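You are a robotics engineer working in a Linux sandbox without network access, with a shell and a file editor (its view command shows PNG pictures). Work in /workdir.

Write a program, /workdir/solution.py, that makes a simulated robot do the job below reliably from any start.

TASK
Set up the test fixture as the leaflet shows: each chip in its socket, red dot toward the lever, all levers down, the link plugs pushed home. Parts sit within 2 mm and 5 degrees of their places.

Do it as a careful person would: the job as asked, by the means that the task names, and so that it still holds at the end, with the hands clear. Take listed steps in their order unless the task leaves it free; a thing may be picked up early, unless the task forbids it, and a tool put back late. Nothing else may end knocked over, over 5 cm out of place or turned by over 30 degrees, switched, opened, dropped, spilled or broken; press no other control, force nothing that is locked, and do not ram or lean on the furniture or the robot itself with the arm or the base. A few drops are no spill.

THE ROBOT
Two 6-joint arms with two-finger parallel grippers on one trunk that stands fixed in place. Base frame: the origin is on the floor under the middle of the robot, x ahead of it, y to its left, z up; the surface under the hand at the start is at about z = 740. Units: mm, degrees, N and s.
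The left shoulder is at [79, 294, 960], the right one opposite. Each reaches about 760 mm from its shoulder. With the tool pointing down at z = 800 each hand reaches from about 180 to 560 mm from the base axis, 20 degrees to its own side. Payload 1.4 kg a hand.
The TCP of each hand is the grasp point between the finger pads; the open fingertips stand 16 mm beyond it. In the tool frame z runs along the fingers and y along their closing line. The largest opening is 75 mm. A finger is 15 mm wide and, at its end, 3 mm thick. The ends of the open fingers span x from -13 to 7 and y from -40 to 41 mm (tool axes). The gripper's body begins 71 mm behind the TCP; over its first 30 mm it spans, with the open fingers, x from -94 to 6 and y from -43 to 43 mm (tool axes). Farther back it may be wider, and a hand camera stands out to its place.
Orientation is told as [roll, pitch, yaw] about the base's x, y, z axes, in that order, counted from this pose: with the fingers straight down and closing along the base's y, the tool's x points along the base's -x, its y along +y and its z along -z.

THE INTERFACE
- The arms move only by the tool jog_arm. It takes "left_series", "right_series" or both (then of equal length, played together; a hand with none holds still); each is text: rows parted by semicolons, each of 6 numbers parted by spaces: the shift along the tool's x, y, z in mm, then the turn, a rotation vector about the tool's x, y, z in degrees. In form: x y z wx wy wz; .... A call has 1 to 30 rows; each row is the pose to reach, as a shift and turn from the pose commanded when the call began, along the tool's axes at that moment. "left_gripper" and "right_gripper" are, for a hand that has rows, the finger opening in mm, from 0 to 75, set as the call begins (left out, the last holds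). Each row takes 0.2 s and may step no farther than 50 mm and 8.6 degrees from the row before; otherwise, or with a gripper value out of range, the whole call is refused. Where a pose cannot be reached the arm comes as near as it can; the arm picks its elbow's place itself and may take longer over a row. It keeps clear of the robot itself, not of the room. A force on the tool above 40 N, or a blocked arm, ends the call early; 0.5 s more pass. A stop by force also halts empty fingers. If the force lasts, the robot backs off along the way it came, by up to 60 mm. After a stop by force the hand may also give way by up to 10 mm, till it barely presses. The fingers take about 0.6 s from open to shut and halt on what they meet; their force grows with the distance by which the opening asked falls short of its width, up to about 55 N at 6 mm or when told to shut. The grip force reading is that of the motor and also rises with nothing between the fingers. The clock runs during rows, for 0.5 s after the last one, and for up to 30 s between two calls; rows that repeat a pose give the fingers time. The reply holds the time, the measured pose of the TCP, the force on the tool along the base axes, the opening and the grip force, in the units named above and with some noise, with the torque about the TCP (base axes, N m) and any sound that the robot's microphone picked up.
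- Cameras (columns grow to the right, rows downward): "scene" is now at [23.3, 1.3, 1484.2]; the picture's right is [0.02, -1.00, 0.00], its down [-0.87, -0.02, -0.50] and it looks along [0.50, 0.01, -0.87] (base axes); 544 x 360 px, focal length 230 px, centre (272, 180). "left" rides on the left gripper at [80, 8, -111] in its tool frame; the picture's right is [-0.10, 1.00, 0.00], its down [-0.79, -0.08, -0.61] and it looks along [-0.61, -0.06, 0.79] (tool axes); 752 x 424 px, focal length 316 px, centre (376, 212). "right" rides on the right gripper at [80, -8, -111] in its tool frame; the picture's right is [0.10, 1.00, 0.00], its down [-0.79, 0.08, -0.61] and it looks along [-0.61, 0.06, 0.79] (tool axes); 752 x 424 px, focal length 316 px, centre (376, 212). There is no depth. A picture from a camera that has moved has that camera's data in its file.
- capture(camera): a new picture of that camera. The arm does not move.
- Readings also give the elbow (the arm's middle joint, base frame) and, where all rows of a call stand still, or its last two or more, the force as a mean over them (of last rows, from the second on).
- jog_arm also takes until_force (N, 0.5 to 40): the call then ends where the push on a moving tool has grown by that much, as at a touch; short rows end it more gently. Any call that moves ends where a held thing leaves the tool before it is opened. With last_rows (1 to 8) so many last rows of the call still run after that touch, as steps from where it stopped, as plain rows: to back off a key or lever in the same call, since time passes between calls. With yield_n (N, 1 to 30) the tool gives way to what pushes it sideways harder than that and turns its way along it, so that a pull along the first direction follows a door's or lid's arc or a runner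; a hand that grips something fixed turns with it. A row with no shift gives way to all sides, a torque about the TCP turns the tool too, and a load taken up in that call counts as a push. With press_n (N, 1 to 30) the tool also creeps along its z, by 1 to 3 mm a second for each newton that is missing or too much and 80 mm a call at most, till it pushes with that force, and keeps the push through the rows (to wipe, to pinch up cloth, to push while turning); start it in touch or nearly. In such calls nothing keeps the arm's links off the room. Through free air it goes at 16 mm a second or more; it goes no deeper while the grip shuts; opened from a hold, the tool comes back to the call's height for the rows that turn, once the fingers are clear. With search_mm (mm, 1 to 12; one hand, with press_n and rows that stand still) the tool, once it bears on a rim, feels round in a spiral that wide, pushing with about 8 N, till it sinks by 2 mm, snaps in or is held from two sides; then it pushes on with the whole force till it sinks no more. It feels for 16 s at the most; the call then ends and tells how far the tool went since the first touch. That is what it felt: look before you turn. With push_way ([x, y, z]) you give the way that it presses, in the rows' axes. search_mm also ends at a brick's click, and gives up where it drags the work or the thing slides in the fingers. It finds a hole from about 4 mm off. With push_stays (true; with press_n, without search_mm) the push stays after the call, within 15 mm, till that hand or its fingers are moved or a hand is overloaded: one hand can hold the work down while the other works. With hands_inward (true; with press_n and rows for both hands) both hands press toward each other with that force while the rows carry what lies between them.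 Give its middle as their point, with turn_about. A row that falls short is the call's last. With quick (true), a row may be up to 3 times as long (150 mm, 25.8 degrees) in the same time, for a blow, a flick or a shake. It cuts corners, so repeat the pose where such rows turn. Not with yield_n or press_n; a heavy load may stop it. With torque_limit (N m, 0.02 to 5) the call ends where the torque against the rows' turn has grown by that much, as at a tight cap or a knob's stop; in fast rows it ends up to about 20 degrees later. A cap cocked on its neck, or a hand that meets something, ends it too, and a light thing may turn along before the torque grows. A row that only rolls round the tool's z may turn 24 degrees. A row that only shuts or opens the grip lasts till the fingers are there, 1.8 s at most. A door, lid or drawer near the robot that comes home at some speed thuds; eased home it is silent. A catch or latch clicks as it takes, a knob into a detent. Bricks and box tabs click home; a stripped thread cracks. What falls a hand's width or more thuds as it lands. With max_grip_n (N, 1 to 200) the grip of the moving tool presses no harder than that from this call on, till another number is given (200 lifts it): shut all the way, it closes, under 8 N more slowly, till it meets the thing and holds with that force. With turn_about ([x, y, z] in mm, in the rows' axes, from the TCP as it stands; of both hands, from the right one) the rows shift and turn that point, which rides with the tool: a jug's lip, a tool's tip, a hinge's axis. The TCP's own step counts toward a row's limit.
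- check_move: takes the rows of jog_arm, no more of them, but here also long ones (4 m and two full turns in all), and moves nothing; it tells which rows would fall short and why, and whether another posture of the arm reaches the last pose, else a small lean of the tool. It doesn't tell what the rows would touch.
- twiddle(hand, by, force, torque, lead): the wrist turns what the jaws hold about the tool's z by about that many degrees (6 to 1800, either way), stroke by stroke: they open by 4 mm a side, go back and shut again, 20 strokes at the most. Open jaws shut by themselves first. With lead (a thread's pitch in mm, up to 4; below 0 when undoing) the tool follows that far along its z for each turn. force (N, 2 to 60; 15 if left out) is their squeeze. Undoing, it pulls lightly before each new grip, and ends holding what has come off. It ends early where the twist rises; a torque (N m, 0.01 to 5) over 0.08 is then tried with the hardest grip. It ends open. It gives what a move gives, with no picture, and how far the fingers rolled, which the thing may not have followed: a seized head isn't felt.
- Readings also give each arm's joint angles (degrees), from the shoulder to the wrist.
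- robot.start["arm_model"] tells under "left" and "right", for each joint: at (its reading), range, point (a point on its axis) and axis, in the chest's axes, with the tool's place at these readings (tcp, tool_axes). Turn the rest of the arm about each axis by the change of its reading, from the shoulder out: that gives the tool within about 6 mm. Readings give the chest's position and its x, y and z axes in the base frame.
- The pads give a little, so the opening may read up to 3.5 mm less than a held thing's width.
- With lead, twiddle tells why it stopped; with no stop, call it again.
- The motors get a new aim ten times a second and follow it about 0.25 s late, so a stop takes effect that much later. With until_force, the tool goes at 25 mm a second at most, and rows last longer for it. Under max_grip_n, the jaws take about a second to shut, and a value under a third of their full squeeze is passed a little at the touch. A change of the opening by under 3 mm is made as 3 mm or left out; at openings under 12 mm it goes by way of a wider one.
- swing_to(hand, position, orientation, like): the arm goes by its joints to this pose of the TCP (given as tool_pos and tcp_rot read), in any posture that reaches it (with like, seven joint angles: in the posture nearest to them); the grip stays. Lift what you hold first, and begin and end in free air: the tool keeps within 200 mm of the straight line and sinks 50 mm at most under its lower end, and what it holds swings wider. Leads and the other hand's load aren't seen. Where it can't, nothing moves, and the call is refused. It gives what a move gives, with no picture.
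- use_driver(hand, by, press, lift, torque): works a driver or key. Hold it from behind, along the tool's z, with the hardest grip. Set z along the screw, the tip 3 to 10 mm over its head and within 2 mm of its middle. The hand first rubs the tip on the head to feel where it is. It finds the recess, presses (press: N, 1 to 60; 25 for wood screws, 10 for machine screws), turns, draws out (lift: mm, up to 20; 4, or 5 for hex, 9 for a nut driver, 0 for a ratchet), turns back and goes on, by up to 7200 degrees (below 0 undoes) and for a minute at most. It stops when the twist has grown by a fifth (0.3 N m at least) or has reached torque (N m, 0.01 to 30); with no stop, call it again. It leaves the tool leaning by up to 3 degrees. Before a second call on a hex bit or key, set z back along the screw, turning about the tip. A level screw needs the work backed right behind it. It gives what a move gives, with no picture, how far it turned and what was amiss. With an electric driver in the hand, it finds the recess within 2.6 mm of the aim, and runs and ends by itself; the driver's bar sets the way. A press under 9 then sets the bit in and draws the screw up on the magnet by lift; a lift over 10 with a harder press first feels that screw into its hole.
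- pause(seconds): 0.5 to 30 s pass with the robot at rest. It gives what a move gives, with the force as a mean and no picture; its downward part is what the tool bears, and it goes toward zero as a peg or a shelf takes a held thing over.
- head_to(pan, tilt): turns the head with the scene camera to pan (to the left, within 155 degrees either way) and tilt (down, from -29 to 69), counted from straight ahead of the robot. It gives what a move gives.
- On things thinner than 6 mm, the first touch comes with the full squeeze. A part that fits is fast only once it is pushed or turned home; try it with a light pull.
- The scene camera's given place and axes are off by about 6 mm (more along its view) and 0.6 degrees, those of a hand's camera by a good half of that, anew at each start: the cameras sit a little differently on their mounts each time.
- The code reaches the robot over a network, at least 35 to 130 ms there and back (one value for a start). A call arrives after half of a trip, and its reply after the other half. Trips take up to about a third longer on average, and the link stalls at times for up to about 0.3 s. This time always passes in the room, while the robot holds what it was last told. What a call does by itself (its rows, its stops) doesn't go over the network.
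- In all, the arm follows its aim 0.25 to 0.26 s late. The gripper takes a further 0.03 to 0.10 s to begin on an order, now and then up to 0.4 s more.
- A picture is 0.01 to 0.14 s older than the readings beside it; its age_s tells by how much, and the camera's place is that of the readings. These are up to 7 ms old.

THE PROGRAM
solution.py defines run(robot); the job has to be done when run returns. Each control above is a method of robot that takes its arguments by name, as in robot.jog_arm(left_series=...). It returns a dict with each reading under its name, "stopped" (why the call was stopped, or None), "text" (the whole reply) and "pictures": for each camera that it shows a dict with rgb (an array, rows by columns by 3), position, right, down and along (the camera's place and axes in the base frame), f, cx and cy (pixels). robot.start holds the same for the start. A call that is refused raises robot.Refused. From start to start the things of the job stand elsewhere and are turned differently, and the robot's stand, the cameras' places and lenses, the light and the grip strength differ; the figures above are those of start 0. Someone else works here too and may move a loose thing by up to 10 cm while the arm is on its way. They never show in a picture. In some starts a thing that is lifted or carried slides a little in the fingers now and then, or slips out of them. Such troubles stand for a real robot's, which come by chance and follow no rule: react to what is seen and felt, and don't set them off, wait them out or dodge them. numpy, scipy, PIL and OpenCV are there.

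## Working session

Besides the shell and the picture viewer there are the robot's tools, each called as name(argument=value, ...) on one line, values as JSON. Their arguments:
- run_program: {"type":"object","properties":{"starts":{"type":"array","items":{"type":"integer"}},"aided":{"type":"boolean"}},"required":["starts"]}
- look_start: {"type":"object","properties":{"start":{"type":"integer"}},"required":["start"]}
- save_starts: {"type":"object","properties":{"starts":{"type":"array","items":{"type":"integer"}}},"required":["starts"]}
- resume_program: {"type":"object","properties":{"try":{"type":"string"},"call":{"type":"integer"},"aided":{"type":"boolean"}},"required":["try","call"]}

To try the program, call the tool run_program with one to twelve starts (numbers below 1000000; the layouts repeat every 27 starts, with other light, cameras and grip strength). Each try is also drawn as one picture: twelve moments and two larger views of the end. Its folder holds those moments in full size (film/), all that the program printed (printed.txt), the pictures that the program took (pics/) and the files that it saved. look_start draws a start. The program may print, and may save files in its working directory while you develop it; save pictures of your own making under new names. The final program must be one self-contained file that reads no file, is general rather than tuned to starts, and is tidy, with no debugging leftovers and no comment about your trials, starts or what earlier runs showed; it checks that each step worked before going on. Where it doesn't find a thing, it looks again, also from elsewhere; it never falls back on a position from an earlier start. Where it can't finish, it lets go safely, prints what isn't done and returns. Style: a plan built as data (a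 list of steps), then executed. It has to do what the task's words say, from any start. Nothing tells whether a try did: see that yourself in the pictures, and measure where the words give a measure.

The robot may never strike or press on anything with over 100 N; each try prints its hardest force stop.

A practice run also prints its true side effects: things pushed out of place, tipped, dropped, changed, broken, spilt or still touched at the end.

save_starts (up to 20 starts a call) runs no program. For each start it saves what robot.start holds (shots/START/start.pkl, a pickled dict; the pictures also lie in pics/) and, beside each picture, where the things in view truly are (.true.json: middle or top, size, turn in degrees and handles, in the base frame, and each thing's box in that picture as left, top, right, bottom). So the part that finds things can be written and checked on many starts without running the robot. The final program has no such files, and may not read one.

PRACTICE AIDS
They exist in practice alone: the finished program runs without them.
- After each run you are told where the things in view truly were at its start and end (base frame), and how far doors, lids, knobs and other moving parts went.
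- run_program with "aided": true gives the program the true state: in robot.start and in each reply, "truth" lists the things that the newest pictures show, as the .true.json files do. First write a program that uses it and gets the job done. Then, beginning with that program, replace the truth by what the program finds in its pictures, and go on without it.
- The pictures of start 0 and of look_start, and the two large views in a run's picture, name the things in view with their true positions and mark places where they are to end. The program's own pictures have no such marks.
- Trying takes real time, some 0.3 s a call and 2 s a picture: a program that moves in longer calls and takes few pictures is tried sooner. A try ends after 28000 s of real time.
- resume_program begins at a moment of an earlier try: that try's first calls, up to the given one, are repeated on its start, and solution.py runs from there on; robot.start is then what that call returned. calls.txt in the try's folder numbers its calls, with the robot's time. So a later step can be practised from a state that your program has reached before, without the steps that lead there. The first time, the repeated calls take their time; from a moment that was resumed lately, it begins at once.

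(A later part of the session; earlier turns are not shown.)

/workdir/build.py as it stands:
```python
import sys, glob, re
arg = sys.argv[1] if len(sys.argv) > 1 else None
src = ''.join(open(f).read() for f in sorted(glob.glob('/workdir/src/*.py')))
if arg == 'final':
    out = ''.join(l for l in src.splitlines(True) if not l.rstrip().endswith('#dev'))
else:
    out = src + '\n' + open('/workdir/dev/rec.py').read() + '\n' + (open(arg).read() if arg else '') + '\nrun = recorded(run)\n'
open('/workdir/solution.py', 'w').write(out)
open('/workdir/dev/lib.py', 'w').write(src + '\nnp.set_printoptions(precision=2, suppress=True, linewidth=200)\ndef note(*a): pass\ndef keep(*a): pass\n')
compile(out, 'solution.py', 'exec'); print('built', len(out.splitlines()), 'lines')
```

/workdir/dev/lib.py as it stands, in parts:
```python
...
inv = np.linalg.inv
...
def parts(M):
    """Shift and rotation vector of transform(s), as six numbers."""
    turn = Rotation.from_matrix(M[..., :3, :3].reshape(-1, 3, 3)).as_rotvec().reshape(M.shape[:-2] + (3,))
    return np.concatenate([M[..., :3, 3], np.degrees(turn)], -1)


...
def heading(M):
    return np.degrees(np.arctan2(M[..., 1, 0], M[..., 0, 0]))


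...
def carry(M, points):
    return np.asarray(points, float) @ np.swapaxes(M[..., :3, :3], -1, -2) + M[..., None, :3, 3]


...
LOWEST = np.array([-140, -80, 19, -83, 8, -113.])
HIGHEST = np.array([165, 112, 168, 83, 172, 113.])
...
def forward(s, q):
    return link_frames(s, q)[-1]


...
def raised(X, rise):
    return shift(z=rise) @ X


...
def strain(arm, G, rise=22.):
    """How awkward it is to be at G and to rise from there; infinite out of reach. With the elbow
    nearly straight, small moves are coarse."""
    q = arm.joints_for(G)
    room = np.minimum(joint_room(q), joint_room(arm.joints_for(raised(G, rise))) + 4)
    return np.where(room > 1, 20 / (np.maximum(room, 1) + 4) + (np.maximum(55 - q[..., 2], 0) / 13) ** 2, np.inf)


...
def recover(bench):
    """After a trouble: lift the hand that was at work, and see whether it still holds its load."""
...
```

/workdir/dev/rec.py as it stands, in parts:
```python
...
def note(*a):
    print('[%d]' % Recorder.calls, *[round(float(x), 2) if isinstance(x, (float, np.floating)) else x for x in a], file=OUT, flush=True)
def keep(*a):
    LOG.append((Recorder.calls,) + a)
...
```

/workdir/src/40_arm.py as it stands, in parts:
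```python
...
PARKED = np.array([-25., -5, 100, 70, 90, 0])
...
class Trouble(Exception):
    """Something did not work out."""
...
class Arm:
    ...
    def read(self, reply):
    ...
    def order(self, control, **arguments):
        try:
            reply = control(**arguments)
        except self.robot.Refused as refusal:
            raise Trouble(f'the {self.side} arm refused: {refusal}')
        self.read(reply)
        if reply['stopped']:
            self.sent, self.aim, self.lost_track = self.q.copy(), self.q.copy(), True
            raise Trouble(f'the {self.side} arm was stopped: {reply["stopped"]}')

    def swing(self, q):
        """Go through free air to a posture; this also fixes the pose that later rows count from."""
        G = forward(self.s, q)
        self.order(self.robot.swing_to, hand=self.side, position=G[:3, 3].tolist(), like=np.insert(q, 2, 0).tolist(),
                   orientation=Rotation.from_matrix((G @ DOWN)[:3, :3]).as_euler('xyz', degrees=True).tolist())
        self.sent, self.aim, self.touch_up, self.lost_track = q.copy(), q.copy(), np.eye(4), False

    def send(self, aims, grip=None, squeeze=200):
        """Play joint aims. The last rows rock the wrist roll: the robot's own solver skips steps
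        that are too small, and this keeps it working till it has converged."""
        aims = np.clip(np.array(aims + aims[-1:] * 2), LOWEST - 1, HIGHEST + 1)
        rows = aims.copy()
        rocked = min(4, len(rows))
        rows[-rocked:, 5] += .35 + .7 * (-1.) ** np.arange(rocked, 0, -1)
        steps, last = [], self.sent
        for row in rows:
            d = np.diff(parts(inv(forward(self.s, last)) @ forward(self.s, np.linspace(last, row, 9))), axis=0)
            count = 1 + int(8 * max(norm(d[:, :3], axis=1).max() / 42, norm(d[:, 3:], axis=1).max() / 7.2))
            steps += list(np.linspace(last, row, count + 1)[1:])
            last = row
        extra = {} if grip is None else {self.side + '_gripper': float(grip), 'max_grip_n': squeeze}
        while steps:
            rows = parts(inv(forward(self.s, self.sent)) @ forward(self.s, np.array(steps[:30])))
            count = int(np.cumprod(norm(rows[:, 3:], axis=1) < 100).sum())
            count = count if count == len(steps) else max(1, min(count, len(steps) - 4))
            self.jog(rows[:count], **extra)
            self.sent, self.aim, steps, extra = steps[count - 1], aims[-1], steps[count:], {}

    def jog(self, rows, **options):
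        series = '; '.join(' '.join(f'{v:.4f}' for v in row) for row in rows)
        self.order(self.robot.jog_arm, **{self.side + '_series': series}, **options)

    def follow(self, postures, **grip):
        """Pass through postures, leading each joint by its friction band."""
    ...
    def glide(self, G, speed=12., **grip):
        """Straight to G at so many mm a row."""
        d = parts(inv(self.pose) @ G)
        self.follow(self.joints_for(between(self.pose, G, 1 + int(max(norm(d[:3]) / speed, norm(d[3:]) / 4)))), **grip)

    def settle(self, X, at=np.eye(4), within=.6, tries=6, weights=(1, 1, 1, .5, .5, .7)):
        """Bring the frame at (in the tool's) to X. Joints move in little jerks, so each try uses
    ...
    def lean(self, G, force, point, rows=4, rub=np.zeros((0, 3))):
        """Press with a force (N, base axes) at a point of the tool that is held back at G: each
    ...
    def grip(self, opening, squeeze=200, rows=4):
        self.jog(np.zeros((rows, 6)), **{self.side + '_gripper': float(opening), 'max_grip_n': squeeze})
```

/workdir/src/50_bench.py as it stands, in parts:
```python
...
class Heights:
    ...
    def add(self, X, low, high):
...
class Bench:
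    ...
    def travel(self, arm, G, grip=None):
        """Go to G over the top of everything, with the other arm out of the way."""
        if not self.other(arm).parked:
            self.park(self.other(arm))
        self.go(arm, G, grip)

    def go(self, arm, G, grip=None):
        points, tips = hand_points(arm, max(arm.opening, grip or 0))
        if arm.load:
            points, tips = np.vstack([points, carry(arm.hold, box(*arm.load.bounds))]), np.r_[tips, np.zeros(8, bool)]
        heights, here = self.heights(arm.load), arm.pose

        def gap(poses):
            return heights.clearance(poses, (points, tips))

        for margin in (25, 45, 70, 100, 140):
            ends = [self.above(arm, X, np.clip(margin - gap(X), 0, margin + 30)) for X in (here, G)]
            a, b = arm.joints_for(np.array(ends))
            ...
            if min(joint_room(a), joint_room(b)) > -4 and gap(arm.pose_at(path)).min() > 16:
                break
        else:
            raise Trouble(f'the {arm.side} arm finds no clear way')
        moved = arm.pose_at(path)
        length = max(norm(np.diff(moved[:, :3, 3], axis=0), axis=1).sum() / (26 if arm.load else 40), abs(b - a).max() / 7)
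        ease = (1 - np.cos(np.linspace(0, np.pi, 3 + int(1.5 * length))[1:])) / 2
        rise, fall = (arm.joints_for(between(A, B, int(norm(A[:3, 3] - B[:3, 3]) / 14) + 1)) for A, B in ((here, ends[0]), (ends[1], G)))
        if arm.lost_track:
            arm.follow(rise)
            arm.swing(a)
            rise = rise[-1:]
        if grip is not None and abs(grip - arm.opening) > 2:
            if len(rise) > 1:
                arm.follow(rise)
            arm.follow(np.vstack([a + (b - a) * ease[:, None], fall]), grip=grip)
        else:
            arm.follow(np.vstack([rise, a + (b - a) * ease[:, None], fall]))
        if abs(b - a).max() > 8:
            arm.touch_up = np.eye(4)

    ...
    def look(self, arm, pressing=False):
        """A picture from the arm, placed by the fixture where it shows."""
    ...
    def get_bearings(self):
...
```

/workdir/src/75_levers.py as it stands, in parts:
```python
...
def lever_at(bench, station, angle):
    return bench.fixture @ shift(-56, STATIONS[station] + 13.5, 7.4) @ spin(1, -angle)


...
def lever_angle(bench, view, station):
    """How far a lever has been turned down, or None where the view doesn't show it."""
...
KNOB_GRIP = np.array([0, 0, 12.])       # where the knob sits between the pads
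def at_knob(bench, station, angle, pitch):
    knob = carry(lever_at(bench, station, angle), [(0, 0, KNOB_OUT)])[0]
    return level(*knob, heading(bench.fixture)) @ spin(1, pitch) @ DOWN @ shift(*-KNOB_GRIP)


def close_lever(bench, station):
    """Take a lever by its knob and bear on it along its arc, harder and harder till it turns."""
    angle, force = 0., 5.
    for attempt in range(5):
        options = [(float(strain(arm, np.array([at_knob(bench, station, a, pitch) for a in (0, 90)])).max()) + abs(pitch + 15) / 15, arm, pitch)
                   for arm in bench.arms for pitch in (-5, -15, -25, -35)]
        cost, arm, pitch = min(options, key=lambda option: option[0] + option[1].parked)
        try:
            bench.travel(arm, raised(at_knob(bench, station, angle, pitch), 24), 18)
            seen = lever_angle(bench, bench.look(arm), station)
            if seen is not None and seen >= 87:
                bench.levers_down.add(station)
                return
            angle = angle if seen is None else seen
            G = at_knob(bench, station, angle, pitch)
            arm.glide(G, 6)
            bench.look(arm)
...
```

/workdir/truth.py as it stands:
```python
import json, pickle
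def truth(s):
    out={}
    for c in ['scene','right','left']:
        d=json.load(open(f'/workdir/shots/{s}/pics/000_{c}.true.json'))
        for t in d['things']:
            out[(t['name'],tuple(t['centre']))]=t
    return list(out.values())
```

View /workdir/v/a.png

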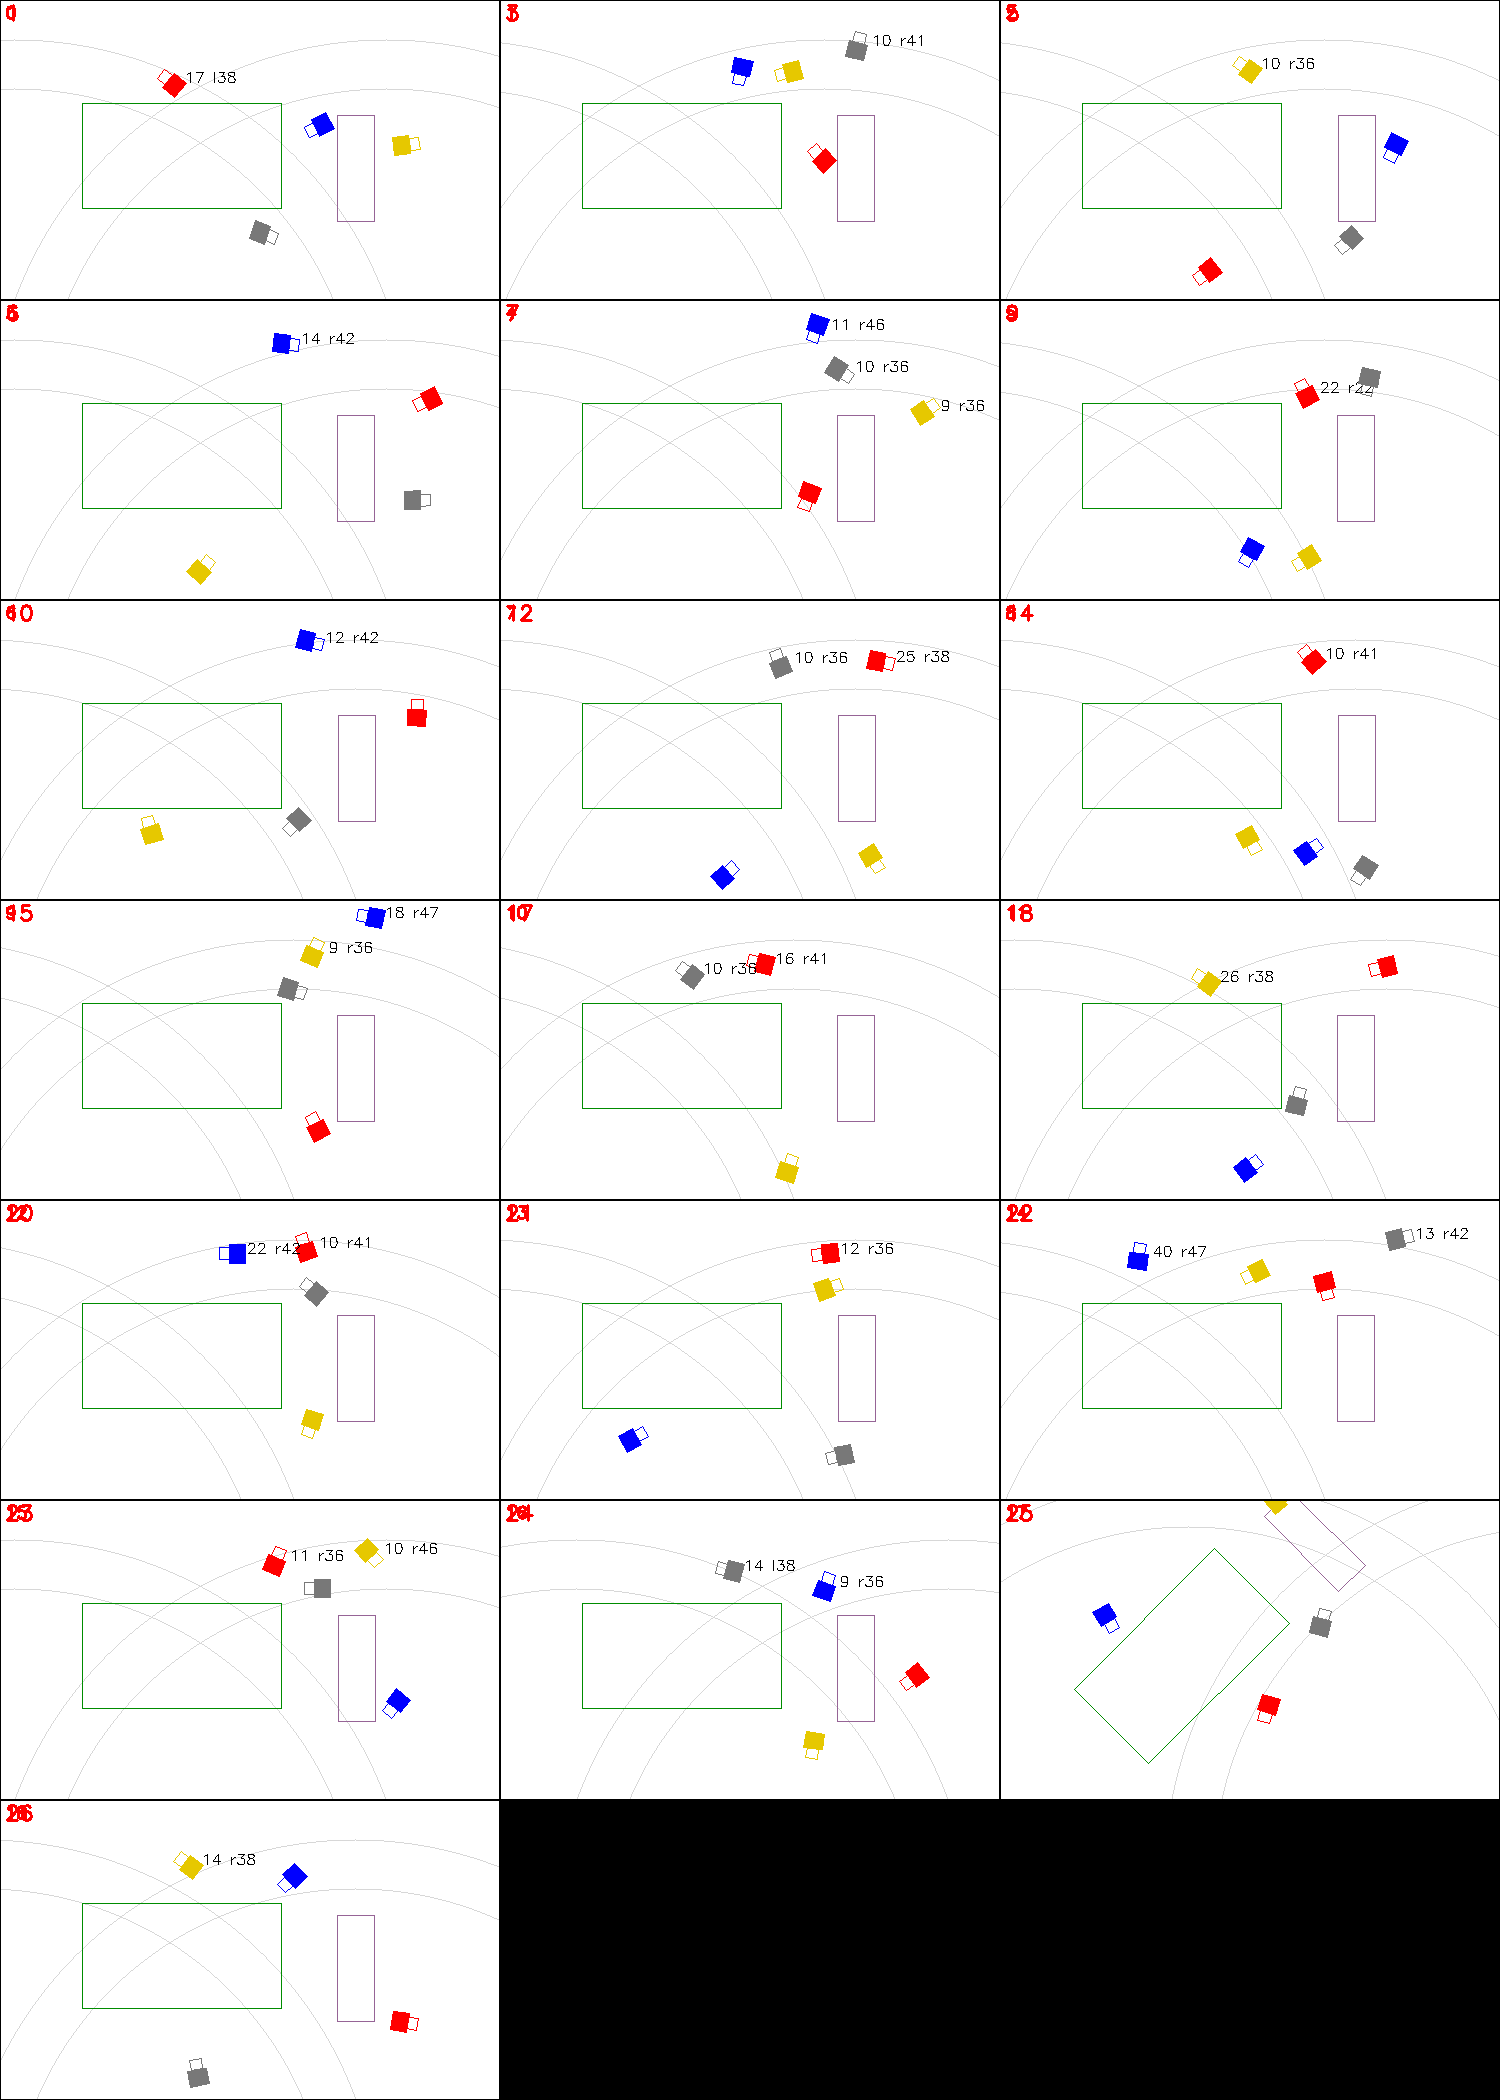

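```bash
cd /workdir && python3 - <<'E'
def sub(f,a,b):
    s=open(f).read(); assert s.count(a)==1,(f,a,s.count(a)); open(f,'w').write(s.replace(a,b))
f='/workdir/src/75_levers.py'
s=open(f).read()
s=s[:s.index('def close_lever')]+'''def turn_lever(bench, arm, station, angle, pitch, force):
    """Bear on the gripped knob, harder whenever it sticks; gives the last force. The push trails the
    knob's way, so that it eases as the lever turns and the springy arm cannot slam it down."""
    at_stop = 0
    while at_stop < 3 and force < 34 and arm.opening > 3:
        arm.lean(at_knob(bench, station, angle, pitch), -force * lever_at(bench, station, angle - 15)[:3, 0], KNOB_GRIP, 2)
        view = bench.look(arm, True)
        knob = carry(inv(lever_at(bench, station, 0)) @ arm.pose, [KNOB_GRIP])[0]
        now = np.degrees(np.arctan2(-knob[0], knob[2]))
        note('  turn', force, now, knob, arm.force, view.placed, true_lever(bench, station))  #dev
        force += 2 * (now < angle + 4)
        at_stop += now > 87
        angle = float(np.clip(now, angle, 90))
    arm.lean(arm.pose, np.zeros(3), KNOB_GRIP, 4)
    return force


def close_lever(bench, station):
    """Take a lever by its knob and turn it, till a look shows it down."""
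    options = [(float(strain(arm, np.array([at_knob(bench, station, a, pitch) for a in (0, 90)])).max()) + abs(pitch + 15) / 15, arm, pitch)
               for arm in bench.arms for pitch in (-5, -15, -25, -35)]
    _, arm, pitch = min(options, key=lambda option: option[0] + option[1].parked)
    angle, force = 0., 5.
    for enough in (89, 89, 88, 87, 87, 87):
        try:
            bench.travel(arm, raised(at_knob(bench, station, angle, pitch), 24), 18)
            seen = lever_angle(bench, bench.look(arm), station)
            if seen is not None and seen >= enough:
                bench.levers_down.add(station)
                return
            angle = angle if seen is None else min(seen, 90)
            G = at_knob(bench, station, angle, pitch)
            arm.glide(G, 6)
            bench.look(arm)
            arm.settle(G, within=.8, tries=3)
            arm.grip(0, 200, 6)
            note('  knob', arm.side, pitch, arm.opening)  #dev
            force, angle = max(5, turn_lever(bench, arm, station, angle, pitch, force) - 8), 90
            arm.grip(15)
            arm.glide(raised(arm.pose, 24), 6)
        except Trouble as error:
            note('TROUBLE', error)  #dev
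            arm.grip(15)
            recover(bench)
    raise Trouble(f'lever {station + 1} does not stay down')


'''
s=s.replace("raised(at_knob(bench, station, angle, pitch), 24), 18)","raised(at_knob(bench, station, 90 * (angle > 45), pitch), 24 + 20 * (angle > 45)), 18)")
open(f,'w').write(s)

f='/workdir/src/40_arm.py'
sub(f,"""        if reply['stopped']:
            self.sent, self.aim, self.lost_track = self.q.copy(), self.q.copy(), True
            raise Trouble(f'the {self.side} arm was stopped: {reply["stopped"]}')
""","""        if reply['stopped'] or 'out of reach' in reply['text']:
            self.sent, self.aim, self.lost_track = self.q.copy(), self.q.copy(), True
            raise Trouble(f'the {self.side} arm was stopped: {reply["stopped"] or "it cannot get there"}')
""")
sub(f,"""    def send(self, aims""","""    def regain(self):
        \"\"\"When the pose that the rows count from is unsure: lift the hand and fix that pose anew.\"\"\"
        with suppress(Trouble):
            self.jog(np.outer(np.arange(1, 11) * 7, np.r_[self.reading[2, :3], 0, 0, 0]))
        self.swing(np.clip(self.q, LOWEST + 8, HIGHEST - 8))

    def send(self, aims""")
f='/workdir/src/50_bench.py'
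sub(f,"""        if arm.lost_track:
            arm.follow(rise)
            arm.swing(a)
            rise = rise[-1:]
""","")
sub(f,"""    def go(self, arm, G, grip=None):
""","""    def go(self, arm, G, grip=None):
        if arm.lost_track:
            arm.regain()
""")
s=open('dev/rec.py').read()
s+='''
def true_lever(b, k):
    for t in b.robot.truth or []:
        if t['name'] == 'socket %s lever' % 'one two three four five six'.split()[k]:
            return [v for key, v in t.items() if key in ('angle', 'turned_to', 'value', 'at', 'now')] or t
'''
open('dev/rec.py','w').write(s)
E
python3 -c "
import sys; sys.path.insert(0,'/workdir')
from truth import truth
print([t for t in truth(0) if 'lever' in t['name']][0])"
cat > exp/l2.py <<'E'
def probe(b):
    arm = b.arms[0]; rng = np.random.default_rng(0); out = []
    q0 = np.array([-30., -5, 100, 70, 90, 0]); arm.swing(q0)
    Q = rng.uniform([-100, -30, 105, -30, 55, -110], [65, 50, 168, 80, 125, 110], (60000, 6))
    G = forward(arm.s, Q)
    Q = Q[(G[:, 2, 3] > 748) & (G[:, 2, 3] < 900) & (G[:, 2, 2] < -.72) & (G[:, 0, 3] > 60) & (G[:, 0, 3] < 330)][:420]
    for q in Q:
        mid = np.r_[q[0], q0[1:4], q[4:]]
        path = np.vstack([np.linspace(q0, mid, 4)[1:], np.linspace(mid, q, 5)[1:]])
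        rows = parts(inv(forward(arm.s, q0)) @ forward(arm.s, path))
        try:
            r = b.robot.check_move(left_series='; '.join(' '.join(f'{v:.3f}' for v in row) for row in rows))
            out.append((q, r['text']))
        except b.robot.Refused as e:
            out.append((q, 'REFUSED ' + str(e)))
    pickle.dump(out, open('probe.pkl', 'wb')); arm.swing(PARKED)
def run(robot):
    b = Bench(robot); b.get_bearings(); keep('fixture', b.fixture)
    if heading(b.fixture) > 30:
        return probe(b)
    for k in (2, 3, 5):
        note('STEP', k); close_lever(b, k)
E
python3 build.py exp/l2.py
```

```text
{'name': 'socket one lever', 'centre': [454.0, 69.0, 801.0], 'handles': [[454.0, 69.0, 804.0]], 'moves': 'turns', 'axis': [0.0, -1.0, 0.0], 'pivot': [454.0, 69.0, 781.0], 'now': 0.0, 'shut_open': [90.0, 0.0], 'box': [268, 183, 278, 200]}
built 1807 lines
```

```bash
cd /workdir && wc -l src/*.py && cat exp/l2.py
```

```text
   79 src/10_geometry.py
   58 src/20_kinematics.py
  190 src/30_vision.py
  108 src/35_shapes.py
  147 src/37_things.py
  233 src/40_arm.py
  303 src/50_bench.py
  324 src/60_handling.py
   60 src/70_chips.py
   86 src/75_levers.py
  105 src/80_plugs.py
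   45 src/90_plan.py
 1738 total
def probe(b):
    arm = b.arms[0]; rng = np.random.default_rng(0); out = []
    q0 = np.array([-30., -5, 100, 70, 90, 0]); arm.swing(q0)
    Q = rng.uniform([-100, -30, 105, -30, 55, -110], [65, 50, 168, 80, 125, 110], (60000, 6))
    G = forward(arm.s, Q)
    Q = Q[(G[:, 2, 3] > 748) & (G[:, 2, 3] < 900) & (G[:, 2, 2] < -.72) & (G[:, 0, 3] > 60) & (G[:, 0, 3] < 330)][:420]
    for q in Q:
        mid = np.r_[q[0], q0[1:4], q[4:]]
        path = np.vstack([np.linspace(q0, mid, 4)[1:], np.linspace(mid, q, 5)[1:]])
        rows = parts(inv(forward(arm.s, q0)) @ forward(arm.s, path))
        try:
            r = b.robot.check_move(left_series='; '.join(' '.join(f'{v:.3f}' for v in row) for row in rows))
            out.append((q, r['text']))
        except b.robot.Refused as e:
            out.append((q, 'REFUSED ' + str(e)))
    pickle.dump(out, open('probe.pkl', 'wb')); arm.swing(PARKED)
def run(robot):
    b = Bench(robot); b.get_bearings(); keep('fixture', b.fixture)
    if heading(b.fixture) > 30:
        return probe(b)
    for k in (2, 3, 5):
        note('STEP', k); close_lever(b, k)
```

```bash
cd /workdir && cat src/00*.py src/10_geometry.py src/20_kinematics.py 2>/dev/null
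```

```text
"""Sets up the test fixture: six chips into their sockets, six levers down, four link plugs home.

The arms are soft and their readings are off, so every fine move is guided by the hand's own camera,
which places itself by the printed board and fits the parts' outlines. The plan is at the end of the file.
"""
from contextlib import suppress

import cv2
import numpy as np
from scipy.optimize import least_squares
from scipy.spatial.transform import Rotation

# ---------------------------------------------------------------- geometry (mm, degrees)

inv = np.linalg.inv
norm = np.linalg.norm
DOWN = np.diag([-1., 1., -1., 1.])      # tool axes with the fingers straight down
TABLE = 740.


def pose(shift=(0, 0, 0), turn=(0, 0, 0)):
    """Rigid transform(s) from a shift and a rotation vector."""
    shift, turn = np.broadcast_arrays(np.asarray(shift, float), np.asarray(turn, float))
    M = np.zeros(shift.shape[:-1] + (4, 4))
    M[..., :3, :3] = Rotation.from_rotvec(np.radians(turn).reshape(-1, 3)).as_matrix().reshape(M.shape[:-2] + (3, 3))
    M[..., :3, 3], M[..., 3, 3] = shift, 1
    return M


def parts(M):
    """Shift and rotation vector of transform(s), as six numbers."""
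    turn = Rotation.from_matrix(M[..., :3, :3].reshape(-1, 3, 3)).as_rotvec().reshape(M.shape[:-2] + (3,))
    return np.concatenate([M[..., :3, 3], np.degrees(turn)], -1)


def spin(axis, degrees):
    """Rotation(s) about one coordinate axis."""
    a = np.radians(degrees)
    M = np.zeros(np.shape(a) + (4, 4))
    i, j = (axis + 1) % 3, (axis + 2) % 3
    M[..., axis, axis] = M[..., 3, 3] = 1
    M[..., i, i] = M[..., j, j] = np.cos(a)
    M[..., j, i] = np.sin(a)
    M[..., i, j] = -np.sin(a)
    return M


def shift(x=0., y=0., z=0.):
    M = np.eye(4)
    M[:3, 3] = x, y, z
    return M


def level(x, y, z, yaw):
    return shift(x, y, z) @ spin(2, yaw)


def heading(M):
    return np.degrees(np.arctan2(M[..., 1, 0], M[..., 0, 0]))


def wrap(degrees):
    return (degrees + 180) % 360 - 180


def carry(M, points):
    return np.asarray(points, float) @ np.swapaxes(M[..., :3, :3], -1, -2) + M[..., None, :3, 3]


def unit(v):
    return v / (norm(v, axis=-1, keepdims=True) + 1e-9)


def between(A, B, count):
    """Poses on the straight way from A (left out) to B."""
    d = parts(inv(A) @ B) * np.arange(1, count + 1)[:, None] / count
    return A @ pose(d[:, :3], d[:, 3:])


# ---------------------------------------------------------------- kinematics of one arm

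SIDES = {'left': -1., 'right': 1.}
UPPER, FORE, BEND = 264., np.hypot(60, 245), np.arctan2(60, 245)
LOWEST = np.array([-140, -80, 19, -83, 8, -113.])
HIGHEST = np.array([165, 112, 168, 83, 172, 113.])


def link_frames(s, q):
    """Frames of the six joints and of the TCP; s is the arm's entry in SIDES."""
    frames = [shift(60, -300 * s, 960) @ spin(2, s * q[..., 0])]
    for place, axis, angle in (((20, 0, 0), 1, q[..., 1]), ((0, 0, 264), 1, q[..., 2]), ((-60, 0, 245), 1, q[..., 3]),
                               ((0, 0, 74), 0, s * (q[..., 4] - 90)), ((0, 0, 0), 2, s * q[..., 5])):
        frames.append(frames[-1] @ shift(*place) @ spin(axis, angle))
    return frames + [frames[-1] @ shift(44, 0, 166.25)]


def forward(s, q):
    return link_frames(s, q)[-1]


def backward(s, G):
    """Joint angles for TCP pose(s); beyond reach the elbow angle falls below its limit."""
    R = G[..., :3, :3]
    wrist = G[..., :3, 3] - 44 * R[..., 0] - 166.25 * R[..., 2] - [60, -300 * s, 960]
    azimuth = np.arctan2(wrist[..., 1], wrist[..., 0])
    A = spin(2, -np.degrees(azimuth))[..., :3, :3] @ R
    pitch = np.arctan2(A[..., 0, 2], A[..., 2, 2]) % (2 * np.pi)
    across = A[..., 0, :] * np.cos(pitch)[..., None] - A[..., 2, :] * np.sin(pitch)[..., None]
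    out = np.hypot(wrist[..., 0], wrist[..., 1]) - 20 - 74 * np.sin(pitch)
    up = wrist[..., 2] - 74 * np.cos(pitch)
    bend = np.arccos(np.clip((out ** 2 + up ** 2 - UPPER ** 2 - FORE ** 2) / (2 * UPPER * FORE), -1, 1))
    lean = np.arctan2(out, up) - np.arctan2(FORE * np.sin(bend), UPPER + FORE * np.cos(bend))
    return np.degrees(np.stack([s * azimuth, lean, bend + BEND, pitch - lean - bend - BEND,
                                np.arccos(np.clip(s * A[..., 1, 2], -1, 1)),
                                s * np.arctan2(-across[..., 1], across[..., 0])], -1))


def gravity_torques(s, q):
    """Torque (N m) of the arm's own weight about each joint."""
    frames = link_frames(s, q)
    axes = [s * frames[0][..., :3, 2], frames[1][..., :3, 1], frames[2][..., :3, 1], frames[3][..., :3, 1],
            s * frames[4][..., :3, 0], s * frames[5][..., :3, 2]]
    links = ((0, (0, 0, 0)), (1.47, (0, 0, 132)), (.98, (-50, 0, 120)), (.47, (0, 0, 50)), (.4, (0, 0, 10)),
             (.7, (0, 0, 70)))
    torques, mass, moment = [], 0, 0
    for frame, axis, (kg, middle) in list(zip(frames, axes, links))[::-1]:
        mass, moment = mass + kg, moment + kg * (frame @ np.r_[middle, 1])[..., :3]
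        lever = moment - mass * frame[..., :3, 3]
        torques.append(9.81e-3 * (axis[..., 1] * lever[..., 0] - axis[..., 0] * lever[..., 1]))
    return np.stack(torques[::-1], -1)


def joint_room(q):
    """Degrees left to the nearest joint limit."""
    return np.minimum(q - LOWEST, HIGHEST - q).min(-1)
```

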